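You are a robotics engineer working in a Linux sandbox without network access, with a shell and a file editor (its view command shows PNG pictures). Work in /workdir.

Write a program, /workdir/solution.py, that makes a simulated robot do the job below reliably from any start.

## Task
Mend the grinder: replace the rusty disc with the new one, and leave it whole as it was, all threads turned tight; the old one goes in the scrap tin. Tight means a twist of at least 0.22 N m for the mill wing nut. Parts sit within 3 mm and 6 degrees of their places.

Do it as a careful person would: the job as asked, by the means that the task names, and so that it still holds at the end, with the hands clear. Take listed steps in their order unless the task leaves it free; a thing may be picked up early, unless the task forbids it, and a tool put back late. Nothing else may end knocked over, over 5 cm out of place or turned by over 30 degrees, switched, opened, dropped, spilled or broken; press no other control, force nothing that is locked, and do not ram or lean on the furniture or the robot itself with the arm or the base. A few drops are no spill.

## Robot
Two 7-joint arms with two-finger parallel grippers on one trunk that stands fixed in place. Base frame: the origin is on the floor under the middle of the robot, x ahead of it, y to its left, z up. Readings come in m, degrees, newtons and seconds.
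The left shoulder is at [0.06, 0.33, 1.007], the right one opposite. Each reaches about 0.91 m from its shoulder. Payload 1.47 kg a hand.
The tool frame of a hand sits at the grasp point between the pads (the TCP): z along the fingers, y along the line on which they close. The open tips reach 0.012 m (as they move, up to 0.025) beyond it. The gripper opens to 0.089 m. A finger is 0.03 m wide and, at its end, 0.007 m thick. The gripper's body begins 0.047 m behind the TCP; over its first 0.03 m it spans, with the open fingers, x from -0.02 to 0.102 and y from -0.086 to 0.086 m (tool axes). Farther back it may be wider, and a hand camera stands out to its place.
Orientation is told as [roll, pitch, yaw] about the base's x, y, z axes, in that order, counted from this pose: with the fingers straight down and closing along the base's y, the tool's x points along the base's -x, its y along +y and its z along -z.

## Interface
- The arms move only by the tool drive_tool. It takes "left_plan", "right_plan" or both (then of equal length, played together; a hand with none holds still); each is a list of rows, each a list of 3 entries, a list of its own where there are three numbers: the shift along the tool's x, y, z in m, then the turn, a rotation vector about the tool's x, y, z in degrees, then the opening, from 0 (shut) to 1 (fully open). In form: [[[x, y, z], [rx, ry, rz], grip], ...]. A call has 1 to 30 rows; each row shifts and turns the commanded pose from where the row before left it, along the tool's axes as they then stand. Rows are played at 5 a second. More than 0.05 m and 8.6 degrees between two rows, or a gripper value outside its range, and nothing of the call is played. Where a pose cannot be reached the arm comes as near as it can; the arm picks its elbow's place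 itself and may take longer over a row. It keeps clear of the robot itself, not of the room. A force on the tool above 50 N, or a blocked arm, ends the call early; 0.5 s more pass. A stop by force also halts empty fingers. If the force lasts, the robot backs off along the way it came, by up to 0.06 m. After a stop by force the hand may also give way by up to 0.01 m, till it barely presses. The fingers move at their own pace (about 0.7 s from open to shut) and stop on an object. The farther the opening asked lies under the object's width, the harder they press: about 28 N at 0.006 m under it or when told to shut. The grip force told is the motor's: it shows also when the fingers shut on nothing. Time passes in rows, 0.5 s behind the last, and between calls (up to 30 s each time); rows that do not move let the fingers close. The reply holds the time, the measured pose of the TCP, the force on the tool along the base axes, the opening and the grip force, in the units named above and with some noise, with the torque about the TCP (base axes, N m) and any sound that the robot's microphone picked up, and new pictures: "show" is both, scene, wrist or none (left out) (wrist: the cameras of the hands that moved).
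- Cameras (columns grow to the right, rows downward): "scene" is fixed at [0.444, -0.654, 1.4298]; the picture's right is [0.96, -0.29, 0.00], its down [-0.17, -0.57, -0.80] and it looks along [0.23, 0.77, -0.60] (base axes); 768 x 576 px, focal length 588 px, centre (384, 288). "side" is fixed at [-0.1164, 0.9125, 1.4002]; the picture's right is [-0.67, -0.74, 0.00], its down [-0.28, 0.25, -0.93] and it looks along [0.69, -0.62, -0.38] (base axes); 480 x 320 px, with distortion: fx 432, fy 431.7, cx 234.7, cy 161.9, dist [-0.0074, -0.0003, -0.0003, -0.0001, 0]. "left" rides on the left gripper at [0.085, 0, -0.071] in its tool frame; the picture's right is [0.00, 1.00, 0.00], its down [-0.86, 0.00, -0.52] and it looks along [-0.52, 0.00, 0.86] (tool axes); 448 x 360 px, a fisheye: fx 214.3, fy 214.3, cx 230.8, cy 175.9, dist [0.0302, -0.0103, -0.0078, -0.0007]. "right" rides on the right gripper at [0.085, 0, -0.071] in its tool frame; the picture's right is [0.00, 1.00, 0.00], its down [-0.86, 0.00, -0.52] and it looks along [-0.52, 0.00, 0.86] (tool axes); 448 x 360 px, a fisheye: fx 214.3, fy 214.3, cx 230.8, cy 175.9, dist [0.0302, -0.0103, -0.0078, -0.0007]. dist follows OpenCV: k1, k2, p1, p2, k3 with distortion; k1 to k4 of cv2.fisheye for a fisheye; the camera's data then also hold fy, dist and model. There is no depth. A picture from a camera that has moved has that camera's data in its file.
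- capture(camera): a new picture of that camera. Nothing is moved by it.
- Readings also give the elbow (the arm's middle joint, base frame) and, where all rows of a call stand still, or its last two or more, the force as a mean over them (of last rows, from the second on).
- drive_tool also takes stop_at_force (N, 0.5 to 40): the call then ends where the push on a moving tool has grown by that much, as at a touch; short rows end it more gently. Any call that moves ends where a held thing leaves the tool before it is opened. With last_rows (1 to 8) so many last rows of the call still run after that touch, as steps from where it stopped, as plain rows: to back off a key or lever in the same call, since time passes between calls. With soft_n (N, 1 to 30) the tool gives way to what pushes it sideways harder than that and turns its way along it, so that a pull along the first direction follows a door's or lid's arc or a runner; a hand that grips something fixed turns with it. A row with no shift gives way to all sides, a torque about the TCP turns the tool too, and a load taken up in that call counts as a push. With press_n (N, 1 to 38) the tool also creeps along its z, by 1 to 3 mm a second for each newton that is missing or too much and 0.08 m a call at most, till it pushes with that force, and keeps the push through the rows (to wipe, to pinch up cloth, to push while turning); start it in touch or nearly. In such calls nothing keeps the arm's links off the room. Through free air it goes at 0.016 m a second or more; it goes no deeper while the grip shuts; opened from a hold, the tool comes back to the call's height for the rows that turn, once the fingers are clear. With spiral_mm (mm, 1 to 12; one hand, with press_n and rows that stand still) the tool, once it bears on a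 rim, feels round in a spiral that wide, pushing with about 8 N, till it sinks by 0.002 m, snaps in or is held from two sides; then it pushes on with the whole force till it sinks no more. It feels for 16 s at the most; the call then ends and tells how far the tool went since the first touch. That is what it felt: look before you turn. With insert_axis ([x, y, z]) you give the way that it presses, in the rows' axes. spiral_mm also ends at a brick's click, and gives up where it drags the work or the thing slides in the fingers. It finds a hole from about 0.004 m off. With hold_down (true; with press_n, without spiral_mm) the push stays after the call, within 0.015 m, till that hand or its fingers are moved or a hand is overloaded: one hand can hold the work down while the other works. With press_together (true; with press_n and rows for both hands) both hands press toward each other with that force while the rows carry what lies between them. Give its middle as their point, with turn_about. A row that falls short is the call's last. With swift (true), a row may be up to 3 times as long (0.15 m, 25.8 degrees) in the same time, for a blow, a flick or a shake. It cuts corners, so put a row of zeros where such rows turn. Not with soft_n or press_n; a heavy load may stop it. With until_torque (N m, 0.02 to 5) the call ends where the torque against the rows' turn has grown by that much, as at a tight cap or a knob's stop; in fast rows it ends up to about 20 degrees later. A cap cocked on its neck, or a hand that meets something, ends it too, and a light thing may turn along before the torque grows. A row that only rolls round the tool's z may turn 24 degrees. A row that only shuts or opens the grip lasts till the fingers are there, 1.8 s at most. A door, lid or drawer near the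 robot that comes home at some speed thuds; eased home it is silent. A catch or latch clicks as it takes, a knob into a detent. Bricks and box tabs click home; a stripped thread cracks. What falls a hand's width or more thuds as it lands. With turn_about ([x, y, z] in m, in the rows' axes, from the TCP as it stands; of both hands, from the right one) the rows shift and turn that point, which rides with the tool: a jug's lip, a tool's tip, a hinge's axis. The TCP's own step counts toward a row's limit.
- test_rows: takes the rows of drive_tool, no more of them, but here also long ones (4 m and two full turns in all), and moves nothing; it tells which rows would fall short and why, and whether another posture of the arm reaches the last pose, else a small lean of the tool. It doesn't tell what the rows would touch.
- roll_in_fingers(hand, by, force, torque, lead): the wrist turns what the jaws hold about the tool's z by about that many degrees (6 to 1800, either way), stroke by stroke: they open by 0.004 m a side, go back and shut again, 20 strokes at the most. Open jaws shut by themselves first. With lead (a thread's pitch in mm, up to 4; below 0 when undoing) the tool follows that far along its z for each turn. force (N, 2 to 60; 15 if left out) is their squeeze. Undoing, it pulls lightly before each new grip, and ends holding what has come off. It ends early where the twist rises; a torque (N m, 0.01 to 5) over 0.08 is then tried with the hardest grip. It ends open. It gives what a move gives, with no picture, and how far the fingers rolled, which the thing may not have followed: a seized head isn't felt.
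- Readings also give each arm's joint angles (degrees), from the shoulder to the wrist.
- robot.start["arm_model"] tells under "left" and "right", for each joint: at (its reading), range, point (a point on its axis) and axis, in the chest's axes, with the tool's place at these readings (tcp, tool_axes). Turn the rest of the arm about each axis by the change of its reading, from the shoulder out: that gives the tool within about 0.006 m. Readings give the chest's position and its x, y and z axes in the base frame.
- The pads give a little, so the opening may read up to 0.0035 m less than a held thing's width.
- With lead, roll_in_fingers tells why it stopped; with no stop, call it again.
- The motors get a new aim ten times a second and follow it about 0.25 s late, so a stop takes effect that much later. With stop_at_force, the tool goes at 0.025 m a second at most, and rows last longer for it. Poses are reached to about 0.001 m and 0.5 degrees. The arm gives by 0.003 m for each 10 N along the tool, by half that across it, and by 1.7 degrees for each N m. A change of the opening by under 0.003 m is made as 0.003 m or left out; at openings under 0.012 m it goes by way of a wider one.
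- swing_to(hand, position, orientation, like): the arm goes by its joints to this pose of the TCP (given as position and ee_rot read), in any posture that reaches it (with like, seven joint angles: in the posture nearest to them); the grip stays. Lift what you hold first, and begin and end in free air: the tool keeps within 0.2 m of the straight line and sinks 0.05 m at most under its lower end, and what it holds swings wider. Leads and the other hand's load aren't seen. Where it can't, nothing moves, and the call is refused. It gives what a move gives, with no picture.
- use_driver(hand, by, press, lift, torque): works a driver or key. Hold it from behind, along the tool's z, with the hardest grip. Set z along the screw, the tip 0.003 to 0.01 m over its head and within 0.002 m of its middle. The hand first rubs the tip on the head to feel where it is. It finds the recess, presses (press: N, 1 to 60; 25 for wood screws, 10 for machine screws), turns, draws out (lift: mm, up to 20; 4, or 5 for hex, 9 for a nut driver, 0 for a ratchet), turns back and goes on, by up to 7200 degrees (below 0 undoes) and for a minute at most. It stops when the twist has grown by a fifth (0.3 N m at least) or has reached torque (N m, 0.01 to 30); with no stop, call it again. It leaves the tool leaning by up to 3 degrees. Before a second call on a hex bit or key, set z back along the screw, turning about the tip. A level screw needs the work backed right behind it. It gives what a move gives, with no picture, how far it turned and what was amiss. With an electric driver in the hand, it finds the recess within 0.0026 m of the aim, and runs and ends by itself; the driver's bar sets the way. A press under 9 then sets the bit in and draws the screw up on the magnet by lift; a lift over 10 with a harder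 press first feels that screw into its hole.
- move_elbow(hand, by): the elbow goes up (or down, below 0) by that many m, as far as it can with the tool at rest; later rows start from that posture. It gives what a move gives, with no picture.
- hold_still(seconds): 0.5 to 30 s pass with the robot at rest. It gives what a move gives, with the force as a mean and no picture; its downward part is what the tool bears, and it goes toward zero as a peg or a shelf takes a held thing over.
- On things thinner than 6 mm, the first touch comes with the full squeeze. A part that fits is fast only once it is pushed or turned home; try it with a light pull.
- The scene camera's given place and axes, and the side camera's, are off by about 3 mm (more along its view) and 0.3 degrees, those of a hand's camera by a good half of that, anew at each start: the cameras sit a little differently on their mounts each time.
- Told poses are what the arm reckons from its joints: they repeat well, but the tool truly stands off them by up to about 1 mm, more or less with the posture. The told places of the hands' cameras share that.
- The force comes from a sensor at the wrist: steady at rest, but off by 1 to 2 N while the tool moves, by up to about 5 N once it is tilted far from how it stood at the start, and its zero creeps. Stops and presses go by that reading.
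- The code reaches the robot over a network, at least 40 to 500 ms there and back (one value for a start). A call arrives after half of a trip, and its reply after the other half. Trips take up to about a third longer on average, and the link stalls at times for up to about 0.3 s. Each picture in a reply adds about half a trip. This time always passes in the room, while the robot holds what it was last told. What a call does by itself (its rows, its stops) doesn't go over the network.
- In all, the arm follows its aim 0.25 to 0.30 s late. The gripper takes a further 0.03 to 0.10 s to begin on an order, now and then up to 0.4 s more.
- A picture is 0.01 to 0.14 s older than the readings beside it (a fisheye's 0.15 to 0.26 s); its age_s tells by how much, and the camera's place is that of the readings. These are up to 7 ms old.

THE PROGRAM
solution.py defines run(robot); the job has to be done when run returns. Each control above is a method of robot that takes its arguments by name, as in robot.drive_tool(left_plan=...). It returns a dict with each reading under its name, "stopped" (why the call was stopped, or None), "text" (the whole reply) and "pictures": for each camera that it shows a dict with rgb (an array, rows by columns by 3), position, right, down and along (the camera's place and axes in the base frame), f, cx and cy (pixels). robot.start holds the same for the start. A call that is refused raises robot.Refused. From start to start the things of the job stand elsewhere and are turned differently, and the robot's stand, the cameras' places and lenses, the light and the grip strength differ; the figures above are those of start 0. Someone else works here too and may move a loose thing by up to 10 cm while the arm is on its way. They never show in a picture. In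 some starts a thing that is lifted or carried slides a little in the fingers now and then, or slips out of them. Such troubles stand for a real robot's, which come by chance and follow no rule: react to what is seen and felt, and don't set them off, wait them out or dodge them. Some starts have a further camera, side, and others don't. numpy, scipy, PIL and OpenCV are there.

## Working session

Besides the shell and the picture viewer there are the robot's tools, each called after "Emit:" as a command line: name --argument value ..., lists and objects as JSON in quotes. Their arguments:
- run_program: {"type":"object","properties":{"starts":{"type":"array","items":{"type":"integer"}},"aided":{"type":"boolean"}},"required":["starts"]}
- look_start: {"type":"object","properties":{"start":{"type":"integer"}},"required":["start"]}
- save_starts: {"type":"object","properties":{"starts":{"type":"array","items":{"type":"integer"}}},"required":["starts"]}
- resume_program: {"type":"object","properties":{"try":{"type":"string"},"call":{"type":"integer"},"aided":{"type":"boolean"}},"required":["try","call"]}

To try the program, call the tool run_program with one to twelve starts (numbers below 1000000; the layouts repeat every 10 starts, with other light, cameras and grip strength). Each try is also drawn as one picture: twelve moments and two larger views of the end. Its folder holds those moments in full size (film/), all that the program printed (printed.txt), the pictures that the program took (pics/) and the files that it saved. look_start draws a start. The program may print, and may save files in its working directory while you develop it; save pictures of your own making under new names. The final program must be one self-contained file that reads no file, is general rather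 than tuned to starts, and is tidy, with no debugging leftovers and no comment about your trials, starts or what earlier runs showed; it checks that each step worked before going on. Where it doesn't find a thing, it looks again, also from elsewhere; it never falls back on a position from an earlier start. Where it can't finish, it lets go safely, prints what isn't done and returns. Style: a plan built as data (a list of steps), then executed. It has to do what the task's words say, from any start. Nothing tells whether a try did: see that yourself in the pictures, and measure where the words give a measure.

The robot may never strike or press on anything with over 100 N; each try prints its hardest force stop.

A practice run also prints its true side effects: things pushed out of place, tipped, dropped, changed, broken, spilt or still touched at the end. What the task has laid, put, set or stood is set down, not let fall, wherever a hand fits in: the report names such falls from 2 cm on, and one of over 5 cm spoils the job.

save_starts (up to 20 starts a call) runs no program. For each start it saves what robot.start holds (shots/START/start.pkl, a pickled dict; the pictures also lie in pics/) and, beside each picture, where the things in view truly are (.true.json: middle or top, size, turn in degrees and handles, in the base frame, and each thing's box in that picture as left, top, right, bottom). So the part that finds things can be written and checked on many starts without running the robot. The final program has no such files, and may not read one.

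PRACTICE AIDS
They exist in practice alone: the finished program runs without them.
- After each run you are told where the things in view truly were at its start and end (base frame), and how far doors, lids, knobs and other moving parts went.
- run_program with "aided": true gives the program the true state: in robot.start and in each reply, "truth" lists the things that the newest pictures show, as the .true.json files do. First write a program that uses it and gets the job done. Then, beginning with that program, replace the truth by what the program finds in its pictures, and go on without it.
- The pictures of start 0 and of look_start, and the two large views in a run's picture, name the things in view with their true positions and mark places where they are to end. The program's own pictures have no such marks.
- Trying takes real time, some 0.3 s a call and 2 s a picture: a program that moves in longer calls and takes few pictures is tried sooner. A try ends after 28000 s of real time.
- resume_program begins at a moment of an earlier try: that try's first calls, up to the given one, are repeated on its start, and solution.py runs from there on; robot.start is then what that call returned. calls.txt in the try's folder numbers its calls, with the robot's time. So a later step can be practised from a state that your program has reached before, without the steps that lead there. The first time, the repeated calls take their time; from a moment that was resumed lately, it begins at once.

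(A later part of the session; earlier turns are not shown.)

Emit:
run_program --starts '[130,131,132,133,134,135,136,137,138,139]' --aided true

```text
start 130: the program ran to its end; ended at 841 s after 481 calls; force stops 0; side effects: none; picture: runs/033_start130/film.png
truly, at the start (base frame, m): spare corn grinder middle [0.694, 0.257, 0.801], turned -51.0 degrees; fixed grinding ring middle [0.708, 0.268, 0.804], turned -51.0 degrees; new disc middle [0.628, 0.059, 0.74], turned 76.0 degrees; brass thrust cup middle [0.708, 0.268, 0.838], turned -51.0 degrees; red mill yoke middle [0.708, 0.268, 0.865], turned -51.0 degrees; mill wing nut middle [0.667, 0.319, 0.867], turned -51.0 degrees; mill wing nut middle [0.749, 0.216, 0.867], turned -51.0 degrees; rusty disc middle [0.708, 0.268, 0.819], turned -51.0 degrees; scrap tin top [0.72, -0.203, 0.734], turned -92.0 degrees
truly, at the end (base frame, m): spare corn grinder middle [0.685, 0.257, 0.801], turned -51.0 degrees; fixed grinding ring middle [0.698, 0.268, 0.804], turned -51.0 degrees; new disc middle [0.698, 0.268, 0.819], turned 129.0 degrees; brass thrust cup middle [0.699, 0.267, 0.838], turned 88.0 degrees; red mill yoke middle [0.698, 0.268, 0.865], turned -51.0 degrees; mill wing nut middle [0.657, 0.32, 0.867], turned -71.0 degrees; mill wing nut middle [0.74, 0.217, 0.867], turned 109.0 degrees; rusty disc middle [0.717, -0.202, 0.744], turned -79.0 degrees; scrap tin top [0.72, -0.203, 0.734], turned -92.0 degrees
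take off the first wing nut: the first wing nut slipped out of the fingers
take off the rusty disc: the rusty disc slipped out of the fingers
screw the second wing nut tight: the second wing nut slipped out of the fingers
screw the second wing nut tight: the second wing nut slipped out of the fingers
The grinder is mended and the rusty disc lies in the scrap tin.

start 131: the program ran to its end; ended at 461 s after 241 calls; force stops 0; side effects: none; picture: runs/033_start131/film.png
truly, at the start (base frame, m): spare corn grinder middle [0.711, 0.262, 0.801], turned -85.0 degrees; fixed grinding ring middle [0.728, 0.264, 0.804], turned -85.0 degrees; new disc middle [0.671, 0.034, 0.74], turned -174.0 degrees; brass thrust cup middle [0.728, 0.264, 0.838], turned -85.0 degrees; red mill yoke middle [0.728, 0.264, 0.865], turned -85.0 degrees; mill wing nut middle [0.722, 0.329, 0.867], turned -85.0 degrees; mill wing nut middle [0.734, 0.198, 0.867], turned -85.0 degrees; rusty disc middle [0.728, 0.264, 0.819], turned -85.0 degrees; scrap tin top [0.682, -0.128, 0.734], turned 149.0 degrees
truly, at the end (base frame, m): spare corn grinder middle [0.711, 0.262, 0.801], turned -85.0 degrees; fixed grinding ring middle [0.728, 0.264, 0.804], turned -85.0 degrees; new disc middle [0.671, 0.034, 0.74], turned -174.0 degrees; brass thrust cup middle [0.728, 0.264, 0.838], turned -85.0 degrees; red mill yoke middle [0.723, 0.303, 0.827], turned 4.0 degrees; mill wing nut middle [0.68, 0.534, 0.741], turned 49.0 degrees; mill wing nut middle [0.62, 0.523, 0.741], turned 79.0 degrees; rusty disc middle [0.728, 0.264, 0.819], turned -85.0 degrees; scrap tin top [0.682, -0.128, 0.734], turned 149.0 degrees
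take off the yoke: the yoke slipped out of the fingers
take off the yoke: the fingers met something beside the rusty disc
take off the yoke: the fingers met something beside the rusty disc
take off the yoke: the fingers met something beside the rusty disc
take off the yoke: the fingers met something beside the rusty disc
Not done: take off the yoke; take off the thrust cup; take off the rusty disc; put on the new disc; put on the thrust cup; put on the yoke; screw the first wing nut tight; screw the second wing nut tight; put the rusty disc in the scrap tin; slide the grinder back to its place; take the hands clear

start 132: the program ran to its end; ended at 920 s after 475 calls; force stops 0; side effects: none; picture: runs/033_start132/film.png
truly, at the start (base frame, m): spare corn grinder middle [0.702, 0.37, 0.801], turned -134.0 degrees; fixed grinding ring middle [0.715, 0.358, 0.804], turned -134.0 degrees; new disc middle [0.747, 0.114, 0.74], turned 61.0 degrees; brass thrust cup middle [0.715, 0.358, 0.838], turned -134.0 degrees; red mill yoke middle [0.715, 0.358, 0.865], turned -134.0 degrees; mill wing nut middle [0.76, 0.406, 0.867], turned -134.0 degrees; mill wing nut middle [0.669, 0.31, 0.867], turned -134.0 degrees; rusty disc middle [0.715, 0.358, 0.819], turned -134.0 degrees; scrap tin top [0.765, -0.104, 0.734], turned -89.0 degrees
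truly, at the end (base frame, m): spare corn grinder middle [0.7, 0.37, 0.801], turned -134.0 degrees; fixed grinding ring middle [0.713, 0.359, 0.804], turned -134.0 degrees; new disc middle [0.712, 0.359, 0.819], turned 46.0 degrees; brass thrust cup middle [0.712, 0.359, 0.838], turned 97.0 degrees; red mill yoke middle [0.712, 0.359, 0.865], turned 46.0 degrees; mill wing nut middle [0.758, 0.406, 0.867], turned -156.0 degrees; mill wing nut middle [0.667, 0.311, 0.867], turned 22.0 degrees; rusty disc middle [0.762, -0.108, 0.744], turned -72.0 degrees; scrap tin top [0.765, -0.104, 0.734], turned -89.0 degrees
take off the rusty disc: the rusty disc slipped out of the fingers
screw the first wing nut tight: the first wing nut slipped out of the fingers
screw the second wing nut tight: the second wing nut slipped out of the fingers
The grinder is mended and the rusty disc lies in the scrap tin.

start 133: the program ran to its end; ended at 950 s after 485 calls; force stops 0; side effects: none; picture: runs/033_start133/film.png
truly, at the start (base frame, m): spare corn grinder middle [0.723, 0.168, 0.801], turned -64.0 degrees; fixed grinding ring middle [0.738, 0.176, 0.804], turned -64.0 degrees; new disc middle [0.578, -0.026, 0.74], turned 106.0 degrees; brass thrust cup middle [0.738, 0.176, 0.838], turned -64.0 degrees; red mill yoke middle [0.738, 0.176, 0.865], turned -64.0 degrees; mill wing nut middle [0.709, 0.235, 0.867], turned -64.0 degrees; mill wing nut middle [0.768, 0.117, 0.867], turned -64.0 degrees; rusty disc middle [0.738, 0.176, 0.819], turned -64.0 degrees; scrap tin top [0.703, -0.248, 0.734], turned -92.0 degrees
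truly, at the end (base frame, m): spare corn grinder middle [0.722, 0.168, 0.801], turned -63.0 degrees; fixed grinding ring middle [0.737, 0.176, 0.804], turned -63.0 degrees; new disc middle [0.738, 0.177, 0.819], turned 177.0 degrees; brass thrust cup middle [0.738, 0.177, 0.838], turned -18.0 degrees; red mill yoke middle [0.737, 0.177, 0.865], turned -64.0 degrees; mill wing nut middle [0.707, 0.235, 0.867], turned 95.0 degrees; mill wing nut middle [0.768, 0.118, 0.867], turned -91.0 degrees; rusty disc middle [0.699, -0.252, 0.744], turned -83.0 degrees; scrap tin top [0.703, -0.248, 0.734], turned -92.0 degrees
take off the thrust cup: the thrust cup slipped out of the fingers
put on the new disc: the new disc slipped out of the fingers
put on the yoke: the yoke slipped out of the fingers
screw the first wing nut tight: the first wing nut slipped out of the fingers
The grinder is mended and the rusty disc lies in the scrap tin.

start 134: the program ran to its end; ended at 686 s after 304 calls; force stops 0; side effects: none; picture: runs/033_start134/film.png
truly, at the start (base frame, m): spare corn grinder middle [0.701, 0.199, 0.801], turned -114.0 degrees; fixed grinding ring middle [0.718, 0.192, 0.804], turned -114.0 degrees; new disc middle [0.619, -0.052, 0.74], turned -179.0 degrees; brass thrust cup middle [0.718, 0.192, 0.838], turned -114.0 degrees; red mill yoke middle [0.718, 0.192, 0.865], turned -114.0 degrees; mill wing nut middle [0.744, 0.253, 0.867], turned -114.0 degrees; mill wing nut middle [0.691, 0.132, 0.867], turned -114.0 degrees; rusty disc middle [0.718, 0.192, 0.819], turned -114.0 degrees; scrap tin top [0.741, -0.302, 0.734], turned -90.0 degrees; fridge door middle [0.413, 0.844, 0.933], turned to 0.0 degrees (shut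 0.0, open 120.0)
truly, at the end (base frame, m): spare corn grinder middle [0.701, 0.2, 0.801], turned -113.0 degrees; fixed grinding ring middle [0.717, 0.193, 0.804], turned -113.0 degrees; new disc middle [0.619, -0.052, 0.74], turned -179.0 degrees; brass thrust cup middle [0.607, 0.352, 0.738], turned -45.0 degrees; red mill yoke middle [0.676, 0.392, 0.747], turned 156.0 degrees; mill wing nut middle [0.666, 0.465, 0.741], turned 132.0 degrees; mill wing nut middle [0.667, 0.323, 0.741], turned -90.0 degrees; rusty disc middle [0.718, 0.188, 0.84], turned -121.0 degrees; scrap tin top [0.741, -0.302, 0.734], turned -90.0 degrees
truly, parts that move: fridge door turns from 0 (shut) to 120 (open) degrees: 0 at the start, 0 to 0 on the way, 0 at the end
take off the yoke: the yoke slipped out of the fingers
take off the thrust cup: the thrust cup slipped out of the fingers
take off the rusty disc: the rusty disc slipped out of the fingers
take off the rusty disc: the grinder has nothing on it to pull it by
take off the rusty disc: the grinder has nothing on it to pull it by
take off the rusty disc: the grinder has nothing on it to pull it by
take off the rusty disc: the grinder has nothing on it to pull it by
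Not done: take off the rusty disc; put on the new disc; put on the thrust cup; put on the yoke; screw the first wing nut tight; screw the second wing nut tight; put the rusty disc in the scrap tin; slide the grinder back to its place; take the hands clear

start 135: the program ran to its end; ended at 450 s after 251 calls; force stops 0; side effects: none; picture: runs/033_start135/film.png
truly, at the start (base frame, m): spare corn grinder middle [0.726, 0.387, 0.801], turned -76.0 degrees; fixed grinding ring middle [0.743, 0.392, 0.804], turned -76.0 degrees; new disc middle [0.584, 0.177, 0.74], turned -142.0 degrees; brass thrust cup middle [0.743, 0.392, 0.838], turned -76.0 degrees; red mill yoke middle [0.743, 0.392, 0.865], turned -76.0 degrees; mill wing nut middle [0.727, 0.456, 0.867], turned -76.0 degrees; mill wing nut middle [0.759, 0.328, 0.867], turned -76.0 degrees; rusty disc middle [0.743, 0.392, 0.819], turned -76.0 degrees; scrap tin top [0.712, 0.009, 0.734], turned -94.0 degrees
truly, at the end (base frame, m): spare corn grinder middle [0.716, 0.387, 0.801], turned -76.0 degrees; fixed grinding ring middle [0.734, 0.392, 0.804], turned -76.0 degrees; new disc middle [0.718, 0.293, 0.74], turned 12.0 degrees; brass thrust cup middle [0.655, 0.721, 0.738], turned -7.0 degrees; red mill yoke middle [0.684, 0.581, 0.747], turned -8.0 degrees; mill wing nut middle [0.711, 0.627, 0.741], turned -93.0 degrees; mill wing nut middle [0.624, 0.5, 0.741], turned 17.0 degrees; rusty disc middle [0.706, 0.01, 0.744], turned -116.0 degrees; scrap tin top [0.712, 0.009, 0.734], turned -94.0 degrees
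take off the first wing nut: the first wing nut slipped out of the fingers
take off the thrust cup: the thrust cup slipped out of the fingers
put on the new disc: the new disc slipped out of the fingers
put on the new disc: the new disc slipped out of the fingers
put on the new disc: the grinder has nothing on it to pull it by
put on the new disc: the grinder has nothing on it to pull it by
put on the new disc: the grinder has nothing on it to pull it by
Not done: put on the new disc; put on the thrust cup; put on the yoke; screw the first wing nut tight; screw the second wing nut tight; put the rusty disc in the scrap tin; slide the grinder back to its place; take the hands clear

start 136: the program ran to its end; ended at 606 s after 243 calls; force stops 0; side effects: none; picture: runs/033_start136/film.png
truly, at the start (base frame, m): spare corn grinder middle [0.704, 0.237, 0.801], turned -111.0 degrees; fixed grinding ring middle [0.72, 0.231, 0.804], turned -111.0 degrees; new disc middle [0.744, 0.036, 0.74], turned 157.0 degrees; brass thrust cup middle [0.72, 0.231, 0.838], turned -111.0 degrees; red mill yoke middle [0.72, 0.231, 0.865], turned -111.0 degrees; mill wing nut middle [0.744, 0.293, 0.867], turned -111.0 degrees; mill wing nut middle [0.696, 0.17, 0.867], turned -111.0 degrees; rusty disc middle [0.72, 0.231, 0.819], turned -111.0 degrees; scrap tin top [0.723, -0.183, 0.734], turned -89.0 degrees
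truly, at the end (base frame, m): spare corn grinder middle [0.704, 0.237, 0.801], turned -112.0 degrees; fixed grinding ring middle [0.72, 0.231, 0.804], turned -111.0 degrees; new disc middle [0.744, 0.036, 0.74], turned 157.0 degrees; brass thrust cup middle [0.629, 0.423, 0.738], turned -66.0 degrees; red mill yoke middle [0.72, 0.432, 0.747], turned -81.0 degrees; mill wing nut middle [0.64, 0.493, 0.741], turned 77.0 degrees; mill wing nut middle [0.67, 0.363, 0.741], turned -87.0 degrees; rusty disc middle [0.695, 0.17, 0.859], turned -134.0 degrees; scrap tin top [0.723, -0.183, 0.734], turned -89.0 degrees
take off the rusty disc: the rusty disc slipped out of the fingers
take off the rusty disc: the grinder has nothing on it to pull it by
take off the rusty disc: the grinder has nothing on it to pull it by
take off the rusty disc: the grinder has nothing on it to pull it by
take off the rusty disc: the grinder has nothing on it to pull it by
Not done: take off the rusty disc; put on the new disc; put on the thrust cup; put on the yoke; screw the first wing nut tight; screw the second wing nut tight; put the rusty disc in the scrap tin; slide the grinder back to its place; take the hands clear

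start 137: the program ran to its end; ended at 795 s after 446 calls; force stops 0; side effects: none; picture: runs/033_start137/film.png
truly, at the start (base frame, m): spare corn grinder middle [0.728, 0.316, 0.801], turned -113.0 degrees; fixed grinding ring middle [0.744, 0.31, 0.804], turned -113.0 degrees; new disc middle [0.612, -0.011, 0.74], turned 27.0 degrees; brass thrust cup middle [0.744, 0.31, 0.838], turned -113.0 degrees; red mill yoke middle [0.744, 0.31, 0.865], turned -113.0 degrees; mill wing nut middle [0.77, 0.37, 0.867], turned -113.0 degrees; mill wing nut middle [0.717, 0.249, 0.867], turned -113.0 degrees; rusty disc middle [0.744, 0.31, 0.819], turned -113.0 degrees; scrap tin top [0.767, -0.143, 0.734], turned -85.0 degrees
truly, at the end (base frame, m): spare corn grinder middle [0.705, 0.316, 0.801], turned -112.0 degrees; fixed grinding ring middle [0.721, 0.309, 0.804], turned -112.0 degrees; new disc middle [0.72, 0.309, 0.819], turned 7.0 degrees; brass thrust cup middle [0.72, 0.309, 0.838], turned -133.0 degrees; red mill yoke middle [0.721, 0.31, 0.865], turned -112.0 degrees; mill wing nut middle [0.745, 0.371, 0.867], turned 42.0 degrees; mill wing nut middle [0.696, 0.248, 0.867], turned 47.0 degrees; rusty disc middle [0.629, 0.098, 0.74], turned 173.0 degrees; scrap tin top [0.767, -0.143, 0.734], turned -85.0 degrees
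take off the rusty disc: the rusty disc slipped out of the fingers
screw the first wing nut tight: the first wing nut slipped out of the fingers
put the rusty disc in the scrap tin: the right arm fell short of its aim
put the rusty disc in the scrap tin: the right arm fell short of its aim
put the rusty disc in the scrap tin: the right arm fell short of its aim
put the rusty disc in the scrap tin: the right arm fell short of its aim
put the rusty disc in the scrap tin: the right arm fell short of its aim
Not done: put the rusty disc in the scrap tin; slide the grinder back to its place; take the hands clear

start 138: the program ran to its end; ended at 1064 s after 532 calls; force stops 1, the hardest at 50 N; side effects: none; picture: runs/033_start138/film.png
truly, at the start (base frame, m): spare corn grinder middle [0.707, 0.141, 0.801], turned -95.0 degrees; fixed grinding ring middle [0.725, 0.139, 0.804], turned -95.0 degrees; new disc middle [0.715, -0.042, 0.74], turned 176.0 degrees; brass thrust cup middle [0.725, 0.139, 0.838], turned -95.0 degrees; red mill yoke middle [0.725, 0.139, 0.865], turned -95.0 degrees; mill wing nut middle [0.731, 0.205, 0.867], turned -95.0 degrees; mill wing nut middle [0.719, 0.073, 0.867], turned -95.0 degrees; rusty disc middle [0.725, 0.139, 0.819], turned -95.0 degrees; scrap tin top [0.734, -0.172, 0.734], turned -92.0 degrees
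truly, at the end (base frame, m): spare corn grinder middle [0.707, 0.135, 0.801], turned -94.0 degrees; fixed grinding ring middle [0.724, 0.133, 0.804], turned -94.0 degrees; new disc middle [0.724, 0.135, 0.819], turned -154.0 degrees; brass thrust cup middle [0.725, 0.134, 0.838], turned -90.0 degrees; red mill yoke middle [0.724, 0.135, 0.865], turned -95.0 degrees; mill wing nut middle [0.729, 0.2, 0.867], turned -113.0 degrees; mill wing nut middle [0.719, 0.068, 0.867], turned 60.0 degrees; rusty disc middle [0.728, -0.169, 0.744], turned -76.0 degrees; scrap tin top [0.734, -0.172, 0.734], turned -92.0 degrees
take off the second wing nut: the second wing nut slipped out of the fingers
put on the new disc: the new disc slipped out of the fingers
put on the yoke: the yoke slipped out of the fingers
The grinder is mended and the rusty disc lies in the scrap tin.

start 139: the program ran to its end; ended at 662 s after 311 calls; force stops 0; side effects: none; picture: runs/033_start139/film.png
truly, at the start (base frame, m): spare corn grinder middle [0.727, 0.278, 0.801], turned -68.0 degrees; fixed grinding ring middle [0.744, 0.285, 0.804], turned -68.0 degrees; new disc middle [0.576, 0.098, 0.74], turned 75.0 degrees; brass thrust cup middle [0.744, 0.285, 0.838], turned -68.0 degrees; red mill yoke middle [0.744, 0.285, 0.865], turned -68.0 degrees; mill wing nut middle [0.719, 0.346, 0.867], turned -68.0 degrees; mill wing nut middle [0.768, 0.223, 0.867], turned -68.0 degrees; rusty disc middle [0.744, 0.285, 0.819], turned -68.0 degrees; scrap tin top [0.711, -0.015, 0.734], turned -7.0 degrees
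truly, at the end (base frame, m): spare corn grinder middle [0.731, 0.221, 0.801], turned -73.0 degrees; fixed grinding ring middle [0.748, 0.226, 0.804], turned -73.0 degrees; new disc middle [0.576, 0.098, 0.74], turned 75.0 degrees; brass thrust cup middle [0.748, 0.225, 0.838], turned -66.0 degrees; red mill yoke middle [0.75, 0.226, 0.863], turned 30.0 degrees; mill wing nut middle [0.64, 0.55, 0.741], turned 81.0 degrees; mill wing nut middle [0.728, 0.429, 0.741], turned -141.0 degrees; rusty disc middle [0.748, 0.225, 0.819], turned -67.0 degrees; scrap tin top [0.711, -0.015, 0.734], turned -7.0 degrees
take off the first wing nut: the first wing nut slipped out of the fingers
take off the yoke: the yoke slipped out of the fingers
take off the yoke: the yoke is nowhere to be seen
take off the yoke: the grinder has nothing on it to pull it by
take off the yoke: the grinder has nothing on it to pull it by
take off the yoke: the grinder has nothing on it to pull it by
Not done: take off the yoke; take off the thrust cup; take off the rusty disc; put on the new disc; put on the thrust cup; put on the yoke; screw the first wing nut tight; screw the second wing nut tight; put the rusty disc in the scrap tin; slide the grinder back to its place; take the hands clear
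```

```bash
cd /workdir/dev; ls; wc -l src/*.py; cat build.sh
```

```text
build.sh
cam.py
dims.json
dv.py
dv2.py
e1.py
e2.py
e3.py
e4.py
e5.py
e6.py
e7.py
e8.py
ed.py
f.sh
hooks.py
last.sh
lg.sh
lg2.sh
lg3.py
lib0.py
m.png
m2.png
mont.py
o0.txt
o1.txt
p1.py
p10.py
p2.py
p3.py
p4.py
p5.py
p6.py
p7.py
p8.py
p9.py
res.py
sheet.py
sheet0.png
sheet1.png
sol.py
src
src_v1
src_v2
src_v3
src_v4
src_v5
src_v5b
src_v6
t1.py
t10.py
t11.py
t12.py
t13.py
t14.py
t15.py
t16.py
t17.py
t18.py
t19.py
t2.py
t20.py
t21.py
t22.py
t23.py
t24.py
t25.py
t26.py
t27.py
t28.py
t3.py
t30.py
t31.pkl
t31.py
t32.py
t33.py
t34.py
t35.py
t36.py
t4.py
t5.py
t6.py
t7.py
t8.py
t9.py
tune.py
v1.py
v2.py
v3.py
v4.py
v5.py
v6.py
vis.py
x_drop.py
x_drop2.py
x_e1.py
x_perch.py
x_res.py
z.png
   80 src/a.py
  181 src/b.py
  217 src/c.py
  146 src/d.py
  979 src/e.py
 1603 total
#!/bin/bash
# build.sh [extra files...]  (no argument "final": with the dev hooks)
cd /workdir/dev; cat src/a.py src/b.py src/c.py src/d.py src/e.py > sol.py
if [ "$1" = final ]; then cp sol.py ../solution.py; else cat sol.py hooks.py "$@" > ../solution.py; fi
python -m py_compile ../solution.py && wc -l sol.py
```

```bash
cd /workdir/dev; cat src/a.py src/b.py src/c.py
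```

```text
"""Mend the corn grinder: swap its rusty disc for the new one and put the old one in the scrap tin.

Things are found by their colour in the hand cameras, then measured by fitting models of their edges.
The job is the list PLAN at the end of this file. Lengths are in m (shapes in mm), angles in degrees.
"""
from contextlib import suppress
from dataclasses import dataclass
from itertools import product
from operator import itemgetter

import cv2
import numpy as np
from scipy.spatial import cKDTree
from scipy.spatial.transform import Rotation

MM = 0.001
UP = np.array([0.0, 0.0, 1.0])


class Setback(Exception):
    """A step didn't work this time."""


# ---------------------------------------------------------------- geometry

def turn(rotvec):
    return Rotation.from_rotvec(np.asarray(rotvec, float), degrees=True).as_matrix()


def norm(v):
    return np.linalg.norm(v, axis=-1)


def unit(v):
    return v / np.maximum(norm(v), 1e-12)[..., None]


def bearing(v):
    return float(np.degrees(np.arctan2(v[1], v[0])))


def wrap(angle, period=360.0):
    return (angle + period / 2) % period - period / 2


def grid(radius, step):
    """Level offsets that fill a circle."""
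    line = step * np.arange(-int(radius / step), int(radius / step) + 1)
    offsets = np.stack(np.meshgrid(line, line, 0.0), -1).reshape(-1, 3)
    return offsets[norm(offsets) <= radius]


class Pose:
    """A rigid placement; a * b puts b into a's frame."""

    def __init__(self, p=(0, 0, 0), R=None, yaw=0.0):
        self.p = np.array(p, float)
        self.R = turn([0, 0, yaw]) if R is None else R

    def __mul__(self, other):
        return Pose(self.put(other.p), self.R @ other.R)

    def inverse(self):
        return Pose(-self.R.T @ self.p, self.R.T)

    def put(self, points):
        return np.asarray(points, float) @ self.R.T + self.p

    def moved(self, shift=(0, 0, 0), rotvec=(0, 0, 0)):
        return Pose(self.p + shift, turn(rotvec) @ self.R)

    @property
    def yaw(self):
        return bearing(self.R[:, 0])

    @property
    def tilt(self):
        return float(np.degrees(np.arccos(np.clip(self.R[2, 2], -1, 1))))


# ---------------------------------------------------------------- shapes (mm)

def circle(r, z, x=0.0, n=32):
    a = 2 * np.pi * (np.arange(n) + 0.5) / n
    return np.stack([x + r * np.cos(a), r * np.sin(a), np.full(n, float(z))], 1)


def hexagon(flats, z):
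    return circle(flats / np.sqrt(3), z, n=6)


def rounded(a, b, r, z):
    corners = circle(r, z, n=16)
    return corners + np.sign(corners) * [a - r, b - r, 0]


def box(x0, x1, y0, y1, z0, z1):
    return [np.array([[x0, y0, z], [x1, y0, z], [x1, y1, z], [x0, y1, z]], float) for z in (z0, z1)]


def along(a, b, spacing):
    n = max(1, round(norm(b - a) / spacing))
    return a + np.outer((np.arange(n) + 0.5) / n, b - a)


class Shape:
    """Convex solids, with points on those of their edges that show well in a picture."""

    def __init__(self, spacing=1.5):
        self.spacing = spacing * MM
        self.solids, self.hulls = [], []
        self.edges = np.zeros((0, 13))  # point, direction, the normals of its two faces, whether a crease counts
        self.points = np.zeros((0, 3))

    def edge(self, a, b, normal1, normal2, crease):
        points = along(a, b, self.spacing)
        rest = np.tile(np.r_[unit(b - a), normal1, normal2, crease], (len(points), 1))
        self.edges = np.vstack([self.edges, np.hstack([points, rest])])

    def solid(self, low, high, show=""):
        """Add the hull of two outlines. show: t, b, s for the contour of top, bottom, sides; T, S for creases too."""
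        low, high = low * MM, high * MM
        low2, high2 = np.roll(low, -1, 0), np.roll(high, -1, 0)
        up = unit(high.mean(0) - low.mean(0))
        sides = unit(np.cross(low2 - low, high - low))
        sides *= np.sign(((low - low.mean(0)) * sides).sum(1))[:, None]
        self.solids.append((np.vstack([sides, up, -up]), np.r_[(sides * low).sum(1), up @ high[0], -up @ low[0]]))
        self.hulls.append(np.vstack([low, high]))
        for i, side in enumerate(sides):
            if "t" in show.lower():
                self.edge(high[i], high2[i], side, up, "T" in show)
            if "b" in show:
                self.edge(low[i], low2[i], side, -up, False)
            if "s" in show.lower():
                self.edge(low[i], high[i], side, sides[i - 1], "S" in show)
        lines = zip([*low, *high, *low], [*low2, *high2, *high])
        points = np.vstack([self.points, low, high, *(along(a, b, 8 * MM) for a, b in lines)])
        self.points = points[np.unique(np.round(points / (6 * MM)), axis=0, return_index=True)[1]]
        return self

    def hole(self, outline, face=UP):
        """Add the rim of a hole in a face."""
        for a, b in zip(outline * MM, np.roll(outline, -1, 0) * MM):
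            self.edge(a, b, face, face, True)
        return self

    def hides(self, points, eye):
        """Which of the points this shape hides from the eye (both in its own frame)."""
        hidden = np.zeros(len(points), bool)
        for normals, offsets in self.solids:
            start = points @ normals.T - offsets + 0.3 * MM
            slope = (eye - points) @ normals.T
            cross = -start / np.where(slope == 0, 1e-12, slope)
            hidden |= np.where(slope < 0, cross, 0).max(1) < np.where(slope >= 0, cross, 1).min(1)
        return hidden

    def bounds(self, pose):
        points = pose.put(np.vstack(self.hulls))
        return points.min(0), points.max(0)

    def resting(self, R):
        """The pose in which it touches the level 0, turned like this, with its middle over the origin."""
        low, high = self.bounds(Pose(R=R))
        return Pose(-np.r_[(low + high)[:2] / 2, low[2]], R)

    def gap(self, points):
        """About how near the points (in its own frame) come to this shape; below 0 inside it."""
        return min((points @ normals.T - offsets).max(1).min() for normals, offsets in self.solids)


STUD_X = 66
STUD_TOP = 142
KNOB_TOP = 152


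def body_shape():
    s = Shape()
    s.solid(circle(27, 0), circle(27, 64))
    s.solid(circle(47.9, 64, n=48), circle(47.9, 67.8, n=48), "T")
    s.solid(circle(44, 70, n=48), circle(44, 79, n=48), "T")
    s.solid(hexagon(12, 79), hexagon(12, 105)).solid(hexagon(12, 105), hexagon(9.8, 106), "T")
    s.solid(*box(-70, 70, -12, 12, 58, 68))
    for x in (-STUD_X, STUD_X):
        s.solid(circle(10.7, 68, x), circle(9, 118, x), "Ts")
        s.solid(circle(4.1, 118, x, 24), circle(4.1, STUD_TOP - 1, x, 24), "s")
        s.solid(circle(4.1, STUD_TOP - 1, x, 24), circle(3.1, STUD_TOP, x, 24), "T")
    hopper = [circle(r, y, n=40)[:, [0, 2, 1]] + [0, 0, 36.8] for r, y in ((22.8, 30), (36.7, 97))]
    s.solid(*hopper, "ts")
    s.solid(*box(-33.5, 33.5, -82.5, -73.7, 0, 55.8), "T")
    s.solid(*box(-11, 11, -124, -27, 0, 20))
    return s.solid(*box(-10.6, 10.6, -131.6, -119.4, 0, 45.7), "T")


def disc_shape():
    s = Shape()
    s.solid(circle(44, 0, n=48), circle(44, 5.3, n=48), "tb").solid(circle(44, 5.3), circle(17, 9))
    return s.solid(hexagon(28, 9), hexagon(28, 21), "TS").hole(hexagon(12.7, 21)).hole(hexagon(12.7, 0), -UP)


def cup_shape():
    s = Shape(1.0).solid(circle(13, 0), circle(13, 13.5), "tbs").solid(circle(13, 13.5), circle(10.8, 16), "t")
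    return s.hole(circle(7.7, 0), -UP)


def yoke_shape():
    s = Shape()
    s.solid(*box(-79, 79, -12, 12, 0, 7.2), "tbs").solid(circle(11, 8), circle(10, 18))
    s.solid(circle(8.6, 22), circle(8.6, 32.2), "ts").solid(circle(8.6, 32.2), circle(7.2, 34), "t")
    return s.hole(circle(4.5, 7.2, -STUD_X, 24)).hole(circle(4.5, 7.2, STUD_X, 24))


def nut_shape(hub="Ts", wings="tbs", one_face=False):
    s = Shape(1.0)
    s.solid(circle(8.2, 0), circle(8.6, 11.7), hub).hole(circle(4.2, 11.7, n=24)).hole(circle(4.2, 0, n=24), -UP)
    wing = np.array([[8, 0, 2], [13.1, 0, 4.6], [18.5, 0, 11.8], [18.5, 0, 19.8], [16.2, 0, 21.6], [12, 0, 20.8],
                     [8, 0, 13.1]])
    for side in (-1, 1):
        s.solid(wing * [side, 1, 1] - [0, 2, 0], wing * [side, 1, 1] + [0, 2, 0], wings)
    if one_face:  # the other one lies down and mirrors the board
        s.edges = s.edges[s.edges[:, 1] > 0]
    return s


def lying(shape, tilt=0, roll=0, pitch=0):
    return shape, shape.resting(turn([tilt, pitch, 0]) @ turn([0, 0, roll]))


def tip_length(width):
    """How far the finger tips stand beyond the TCP at this opening."""
    return MM * np.interp(width / MM, [0, 17, 35, 45, 55, 70, 89], [24.2, 24.9, 24.4, 23.4, 21.8, 18.3, 12.1])


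def corner_dip(lean):
    """How much lower a corner of the finger tips gets when the hand leans about the line on which they close."""
    a = np.radians(abs(lean))
    return MM * (15 * np.sin(a) - 24.9 * (1 - np.cos(a)))


def hand_shape(width, whole=False):
    """The gripper as its camera sees it, or the whole of it with that camera and the wrist."""
    s, half, tip = Shape(), width / MM / 2, tip_length(width) / MM
    for side in (-1, 1):
        for x, inner, outer, back, front in ((16, -0.3, 8.5, -45, 0.5), (18, 4, 15, -45, -16), (20, 2, 38, -95, -36)):
            s.solid(*box(-x, x, side * (half + inner), side * (half + outer), tip + back, tip + front))
    span = 66 + 0.46 * half if whole else half + 42
    s.solid(*box(-21, 40, -span, span, -200, -47)).solid(*box(-46, 40, -46, 46, -200, -77))
    return s.solid(*box(40, 102, -40, 40, -200, -47)).solid(*box(-55, 55, -55, 55, -300, -200)) if whole else s


BODY, DISC, CUP, YOKE, NUT = body_shape(), disc_shape(), cup_shape(), yoke_shape(), nut_shape()
TIN = Shape(2.5).solid(rounded(75, 65, 11, 19), rounded(75, 65, 11, 22), "t")  # its rim
LYING_NUT, UPTURNED_NUT = nut_shape("Tb", "T", one_face=True), nut_shape("b")
# The ways in which a part may lie: [(shape to look for, pose)]. The yoke and the disc may lie propped on something.
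RESTS = {NUT: [lying(NUT), *(lying(LYING_NUT, 90, roll) for roll in range(-18, 19, 9)), lying(LYING_NUT, 123),
               lying(UPTURNED_NUT, 180)],
         CUP: [lying(CUP), lying(CUP, 90), lying(CUP, 180)],
         YOKE: [lying(YOKE), lying(YOKE, 97), *(lying(YOKE, pitch=pitch) for pitch in (5, 11, 17, 23))],
         DISC: [lying(DISC), lying(DISC, 180),
                *(lying(DISC, tilt, roll) for tilt in (8, 17, 26) for roll in (0, 20, 40))]}


# ---------------------------------------------------------------- pictures

# log(red / green) and log(green / blue) of each material, counted from the gripper's white housing.
TINTS = {"wood": (0.20, 0.38), "dark wood": (0.29, 0.38), "tiles": (0.33, 0.55), "red": (0.85, 0.12),
         "rust": (0.44, 0.28), "steel": (0.02, 0.04), "brass": (0.25, 0.80), "blue": (-0.22, -0.19)}


def by_material(tint):
    nearest = norm(tint[:, :, None] - np.array(list(TINTS.values()))).argmin(2)
    return {material: nearest == k for k, material in enumerate(TINTS)}


class View:
    """A picture of a hand camera. mount corrects the camera's told place, in the tool's axes (mm, degrees)."""

    def __init__(self, picture, told, tool, width, mount):
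        self.picture, self.told, self.tool, self.mount = picture, told, tool, mount
        self.hand = hand_shape(width)
        rgb = picture["rgb"].astype(np.float32)
        self.size = np.array(rgb.shape[1::-1])
        r, g, b = cv2.split(cv2.GaussianBlur(rgb, (0, 0), 0.6) * np.float32(100 / rgb.mean()))
        self.colour = cv2.merge([(r + g + b) / 6, r - g, g - b])
        tint = -np.diff(np.log(cv2.GaussianBlur(rgb, (0, 0), 1.0) + 6), axis=2)
        middle = self.size[0] // 2
        self.tint = tint - np.median(tint[-22:-4, middle - 35:middle + 35], (0, 1))
        wood = self.tint[by_material(self.tint)["wood"]]  # close over the board, the housing takes on its colour
        self.materials = by_material(self.tint - (np.median(wood, 0) - TINTS["wood"] if len(wood) else 0))

    @property
    def camera(self):
        return self.told.moved(self.tool.R @ self.mount[:3] * MM, self.tool.R @ self.mount[3:])

    def bend(self, angle):
        return angle * np.polyval([*self.picture["dist"][3::-1], 1], np.minimum(angle, 1.3) ** 2)

    def project(self, points):
        camera, pic = self.camera, self.picture
        d = (points - camera.p) @ camera.R
        radius = self.bend(np.arctan2(norm(d[..., :2]), d[..., 2]))
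        return unit(d[..., :2]) * radius[..., None] * (pic["f"], pic["fy"]) + (pic["cx"], pic["cy"])

    def on_level(self, pixels, z):
        """Where the rays of these pixels meet the level z."""
        camera, pic = self.camera, self.picture
        d = (pixels - (pic["cx"], pic["cy"])) / (pic["f"], pic["fy"])
        angles = np.linspace(0, 1.5, 150)
        angle = np.interp(norm(d), self.bend(angles), angles)[:, None]
        rays = np.hstack([unit(d) * np.sin(angle), np.cos(angle)]) @ camera.R.T
        return camera.p + rays * (z - camera.p[2]) / np.minimum(rays[:, 2:], -0.05)

    def inside(self, pixels):
        return ((pixels > 6) & (pixels < self.size - 6)).all(-1) & (norm(pixels - self.size / 2) < self.size[0] / 2)

    @staticmethod
    def sample(image, pixels):
        return cv2.remap(image, pixels.astype(np.float32), None, cv2.INTER_LINEAR, borderMode=cv2.BORDER_REPLICATE)

    def covered_by(self, solids):
        """Mask of the pixels that the solids [(shape, pose)] cover."""
        mask = np.zeros(self.size[::-1], np.uint8)
        for shape, pose in solids:
            for hull in shape.hulls:
                cv2.fillConvexPoly(mask, cv2.convexHull(self.project(pose.put(hull)).round().astype(np.int32)), 1)
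        return mask > 0

    def free_of(self, solids):
        """Mask of the pixels that are well clear of the hand and the solids."""
        mask = self.inside(np.indices(self.size).T) & ~self.covered_by([(self.hand, self.tool), *solids])
        return cv2.erode(mask.astype(np.uint8, order="C"), np.ones((5, 5), np.uint8)) > 0

    def tinted(self, shape, pose, material):
        """The shares of the pixels that have this material's tint, on a shape and in a ring round it."""
        mask = self.covered_by([(shape, pose)]).astype(np.uint8)
        inner, outer = (cv2.dilate(mask, np.ones((k, k), np.uint8)) for k in (5, 13))
        return [(self.materials[material] & area).sum() / max(area.sum(), 1) for area in (mask > 0, outer > inner)]

    def patches(self, material, z, others=(), thin=3, bridge=3):
        """Patches of a material's tint, taken to lie at the level z: [(pose, length, width)], largest first.

        Streaks under thin pixels wide are dropped, and gaps of up to bridge pixels are closed.
        """
        mask = (self.materials[material] & self.free_of(others)).astype(np.uint8)
        mask = cv2.morphologyEx(mask, cv2.MORPH_OPEN, np.ones((thin, thin), np.uint8))
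        mask = cv2.morphologyEx(mask, cv2.MORPH_CLOSE, np.ones((bridge, bridge), np.uint8))
        found = []
        outlines = cv2.findContours(mask, cv2.RETR_EXTERNAL, cv2.CHAIN_APPROX_NONE)[0]
        for outline in sorted(outlines, key=cv2.contourArea, reverse=True):
            if cv2.contourArea(outline) >= 12:
                centre, (a, b), yaw = cv2.minAreaRect(self.on_level(outline[:, 0], z)[:, :2].astype(np.float32))
                found.append((Pose((*centre, z), yaw=yaw if a > b else yaw + 90), max(a, b), min(a, b)))
        return found

    def in_sight(self, points, solids):
        """Which of the points are in the picture, and behind neither the hand nor these solids."""
        seen, eye = self.inside(self.project(points)), self.camera.p
        for shape, pose in ((self.hand, self.tool), *solids):
            back = pose.inverse()
            seen[seen] = ~shape.hides(back.put(points[seen]), back.put(eye))
        return seen

    def edges(self, shape, pose, others=()):
        """The shape's edge points that show here: their indices, and their normals in the picture."""
        e = shape.edges
        sight = pose.inverse().put(self.camera.p) - e[:, :3]
        front1, front2 = (sight * e[:, 6:9]).sum(1) > 0, (sight * e[:, 9:12]).sum(1) > 0
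        index = np.flatnonzero((front1 != front2) | (front1 & (e[:, 12] > 0)))
        points = pose.put(e[index, :3])
        tangent = self.project(points + MM * e[index, 3:6] @ pose.R.T) - self.project(points)
        seen = self.in_sight(points, [(shape, pose), *others]) & (norm(tangent) > 0.12)
        return index[seen], unit(tangent[seen, ::-1] * (1, -1))

    def nearest_edge(self, pixels, normals, reach):
        """The best colour edge within reach (pixels) along each normal: its place and its strength."""
        steps = np.arange(-reach - 1.5, reach + 1.51, 0.5)
        across = pixels[:, None] + steps[:, None] * normals[:, None]
        tangent = (normals[:, ::-1] * (1, -1))[:, None]
        profile = sum(self.sample(self.colour, across + k * tangent) for k in (-1, 0, 1)) / 3
        slope = norm(profile[:, 4:] - profile[:, :-4])
        left, mid, right, steps = slope[:, :-2], slope[:, 1:-1], slope[:, 2:], steps[3:-3]
        worth = np.where((mid >= left) & (mid > right), mid * np.exp(-(steps / reach) ** 2), 0)
        best = (np.arange(len(pixels)), worth.argmax(1))
        peak = np.maximum(2 * mid[best] - left[best] - right[best], 1e-6)
        offset = steps[best[1]] + np.clip(0.25 * (right[best] - left[best]) / peak, -0.25, 0.25)
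        return pixels + offset[:, None] * normals, np.where(worth[best] > 0, mid[best], 0)

    def match(self, shape, poses, shifts, others=()):
        """Of all these poses with all these shifts, the one whose edges show best."""
        best, best_score = poses[0], 0.0
        for pose in poses:
            index, normals = self.edges(shape, pose, others)
            if len(index) >= 10:
                stride = 1 + len(index) // 160
                index, normals = index[::stride], normals[::stride]
                pixels = self.project(pose.put(shape.edges[index, :3]) + shifts[:, None])
                slope = norm(self.sample(self.colour, pixels + normals) - self.sample(self.colour, pixels - normals))
                scores = (slope / (slope + 12)).sum(1) / (len(index) + 8)
                if scores.max() > best_score:
                    best, best_score = pose.moved(shifts[scores.argmax()]), scores.max()
        return best


# How far a fit may move a pose or the camera's mount: x, y, z in mm, then the turns about them; 0 holds it.
LEVEL = (20, 20, 0, 0, 0, 20)
NEAR_LEVEL = (20, 20, 2, 0, 0, 20)
ANY_HEIGHT = (20, 20, 20, 0, 0, 20)
PROPPED = (20, 20, 3, 5, 5, 20)
RIGID = (0, 0, 0, 0, 0, 0)
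MOUNT_PLAY = (2, 2, 0, 0.2, 0.2, 0.2)


def fit(views, shapes, pose, play=LEVEL, others=(), reaches=(4, 3, 2, 2), mount_play=RIGID, axes=np.eye(3)):
    """Move a pose till the edges of the shapes [(shape, place in that pose)] lie on those in the views.

    Gives the pose and the share of its edge points that were met. The camera's mount is corrected in place.
    """
    spread = np.array([*play, *mount_play], float)
    free = np.flatnonzero(spread)
    mount, first_mount = views[0].mount, views[0].mount.copy()
    x, share = np.zeros(12), 0.0

    def place(x):
        mount[:] = first_mount + x[6:]
        return pose.moved(axes @ x[:3] * MM, axes @ x[3:6])

    def misfit(x):
        now = place(x)
        return np.concatenate([((v.project(now.put(p)) - goal) * n).sum(1) for v, p, n, goal, _ in found])

    for reach in reaches:
        now, found = place(x), []
        solids = [(shape, now * at) for shape, at in shapes]
        for view in views:
            for k, (shape, at) in enumerate(shapes):
                index, normals = view.edges(*solids[k], [*solids[:k], *solids[k + 1:], *others])
                if len(index):
                    points = at.put(shape.edges[index, :3])
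                    goal, strength = view.nearest_edge(view.project(now.put(points)), normals, reach)
                    found.append((view, points, normals, goal, strength))
        if sum(len(f[1]) for f in found) < 15:
            return place(0 * x), 0.0
        strength = np.concatenate([f[4] for f in found])
        trust = 0.3 * strength ** 2 / (strength ** 2 + 10 ** 2)
        error = misfit(x)
        slopes = np.stack([(misfit(x + 0.05 * np.eye(12)[i]) - error) / 0.05 for i in free], 1)
        step = np.zeros(len(free))
        for _ in range(8):
            weight = trust / (1 + ((error + slopes @ step) / (0.3 * reach)) ** 2) ** 2
            normal = slopes.T @ (weight[:, None] * slopes) + np.diag(spread[free] ** -2.0)
            step = -np.linalg.solve(normal, slopes.T @ (weight * error) + x[free] / spread[free] ** 2)
        x[free] += step
        share = float(np.mean((np.abs(error + slopes @ step) < 1) & (strength > 5)))
    return place(x), share


def fit_one(view, shape, pose, play=LEVEL, others=(), **options):
    return fit([view], [(shape, Pose())], pose, play, others, **options)


def turned(pose, angles):
    return [pose.moved(rotvec=(0, 0, angle)) for angle in angles]


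def board_outline(view, grinder, others):
    """The outline of the pale board that the grinder stands on."""
    pixels = np.indices(view.size).T
    distance = norm(view.on_level(pixels.reshape(-1, 2), grinder.p[2]) - grinder.p).reshape(pixels.shape[:2])
    red, yellow = cv2.split(cv2.GaussianBlur(view.tint, (0, 0), 1.5))
    wood = view.free_of(others) & (yellow > 0.2) & (yellow < 0.55) & (distance < 0.7)
    hue, around = red / np.maximum(yellow, 0.2), wood & (distance < 0.14)
    pale = (wood & (hue < np.median(hue[around]) + 0.1)).astype(np.uint8)
    count, labels = cv2.connectedComponents(cv2.morphologyEx(pale, cv2.MORPH_OPEN, np.ones((9, 9), np.uint8)))
    touching = np.flatnonzero(np.bincount(labels[around], minlength=count)[1:] > 0.01 * around.sum()) + 1
    if not len(touching):
        return None
    return cv2.convexHull(view.on_level(pixels[np.isin(labels, touching)], grinder.p[2])[:, :2].astype(np.float32))
```

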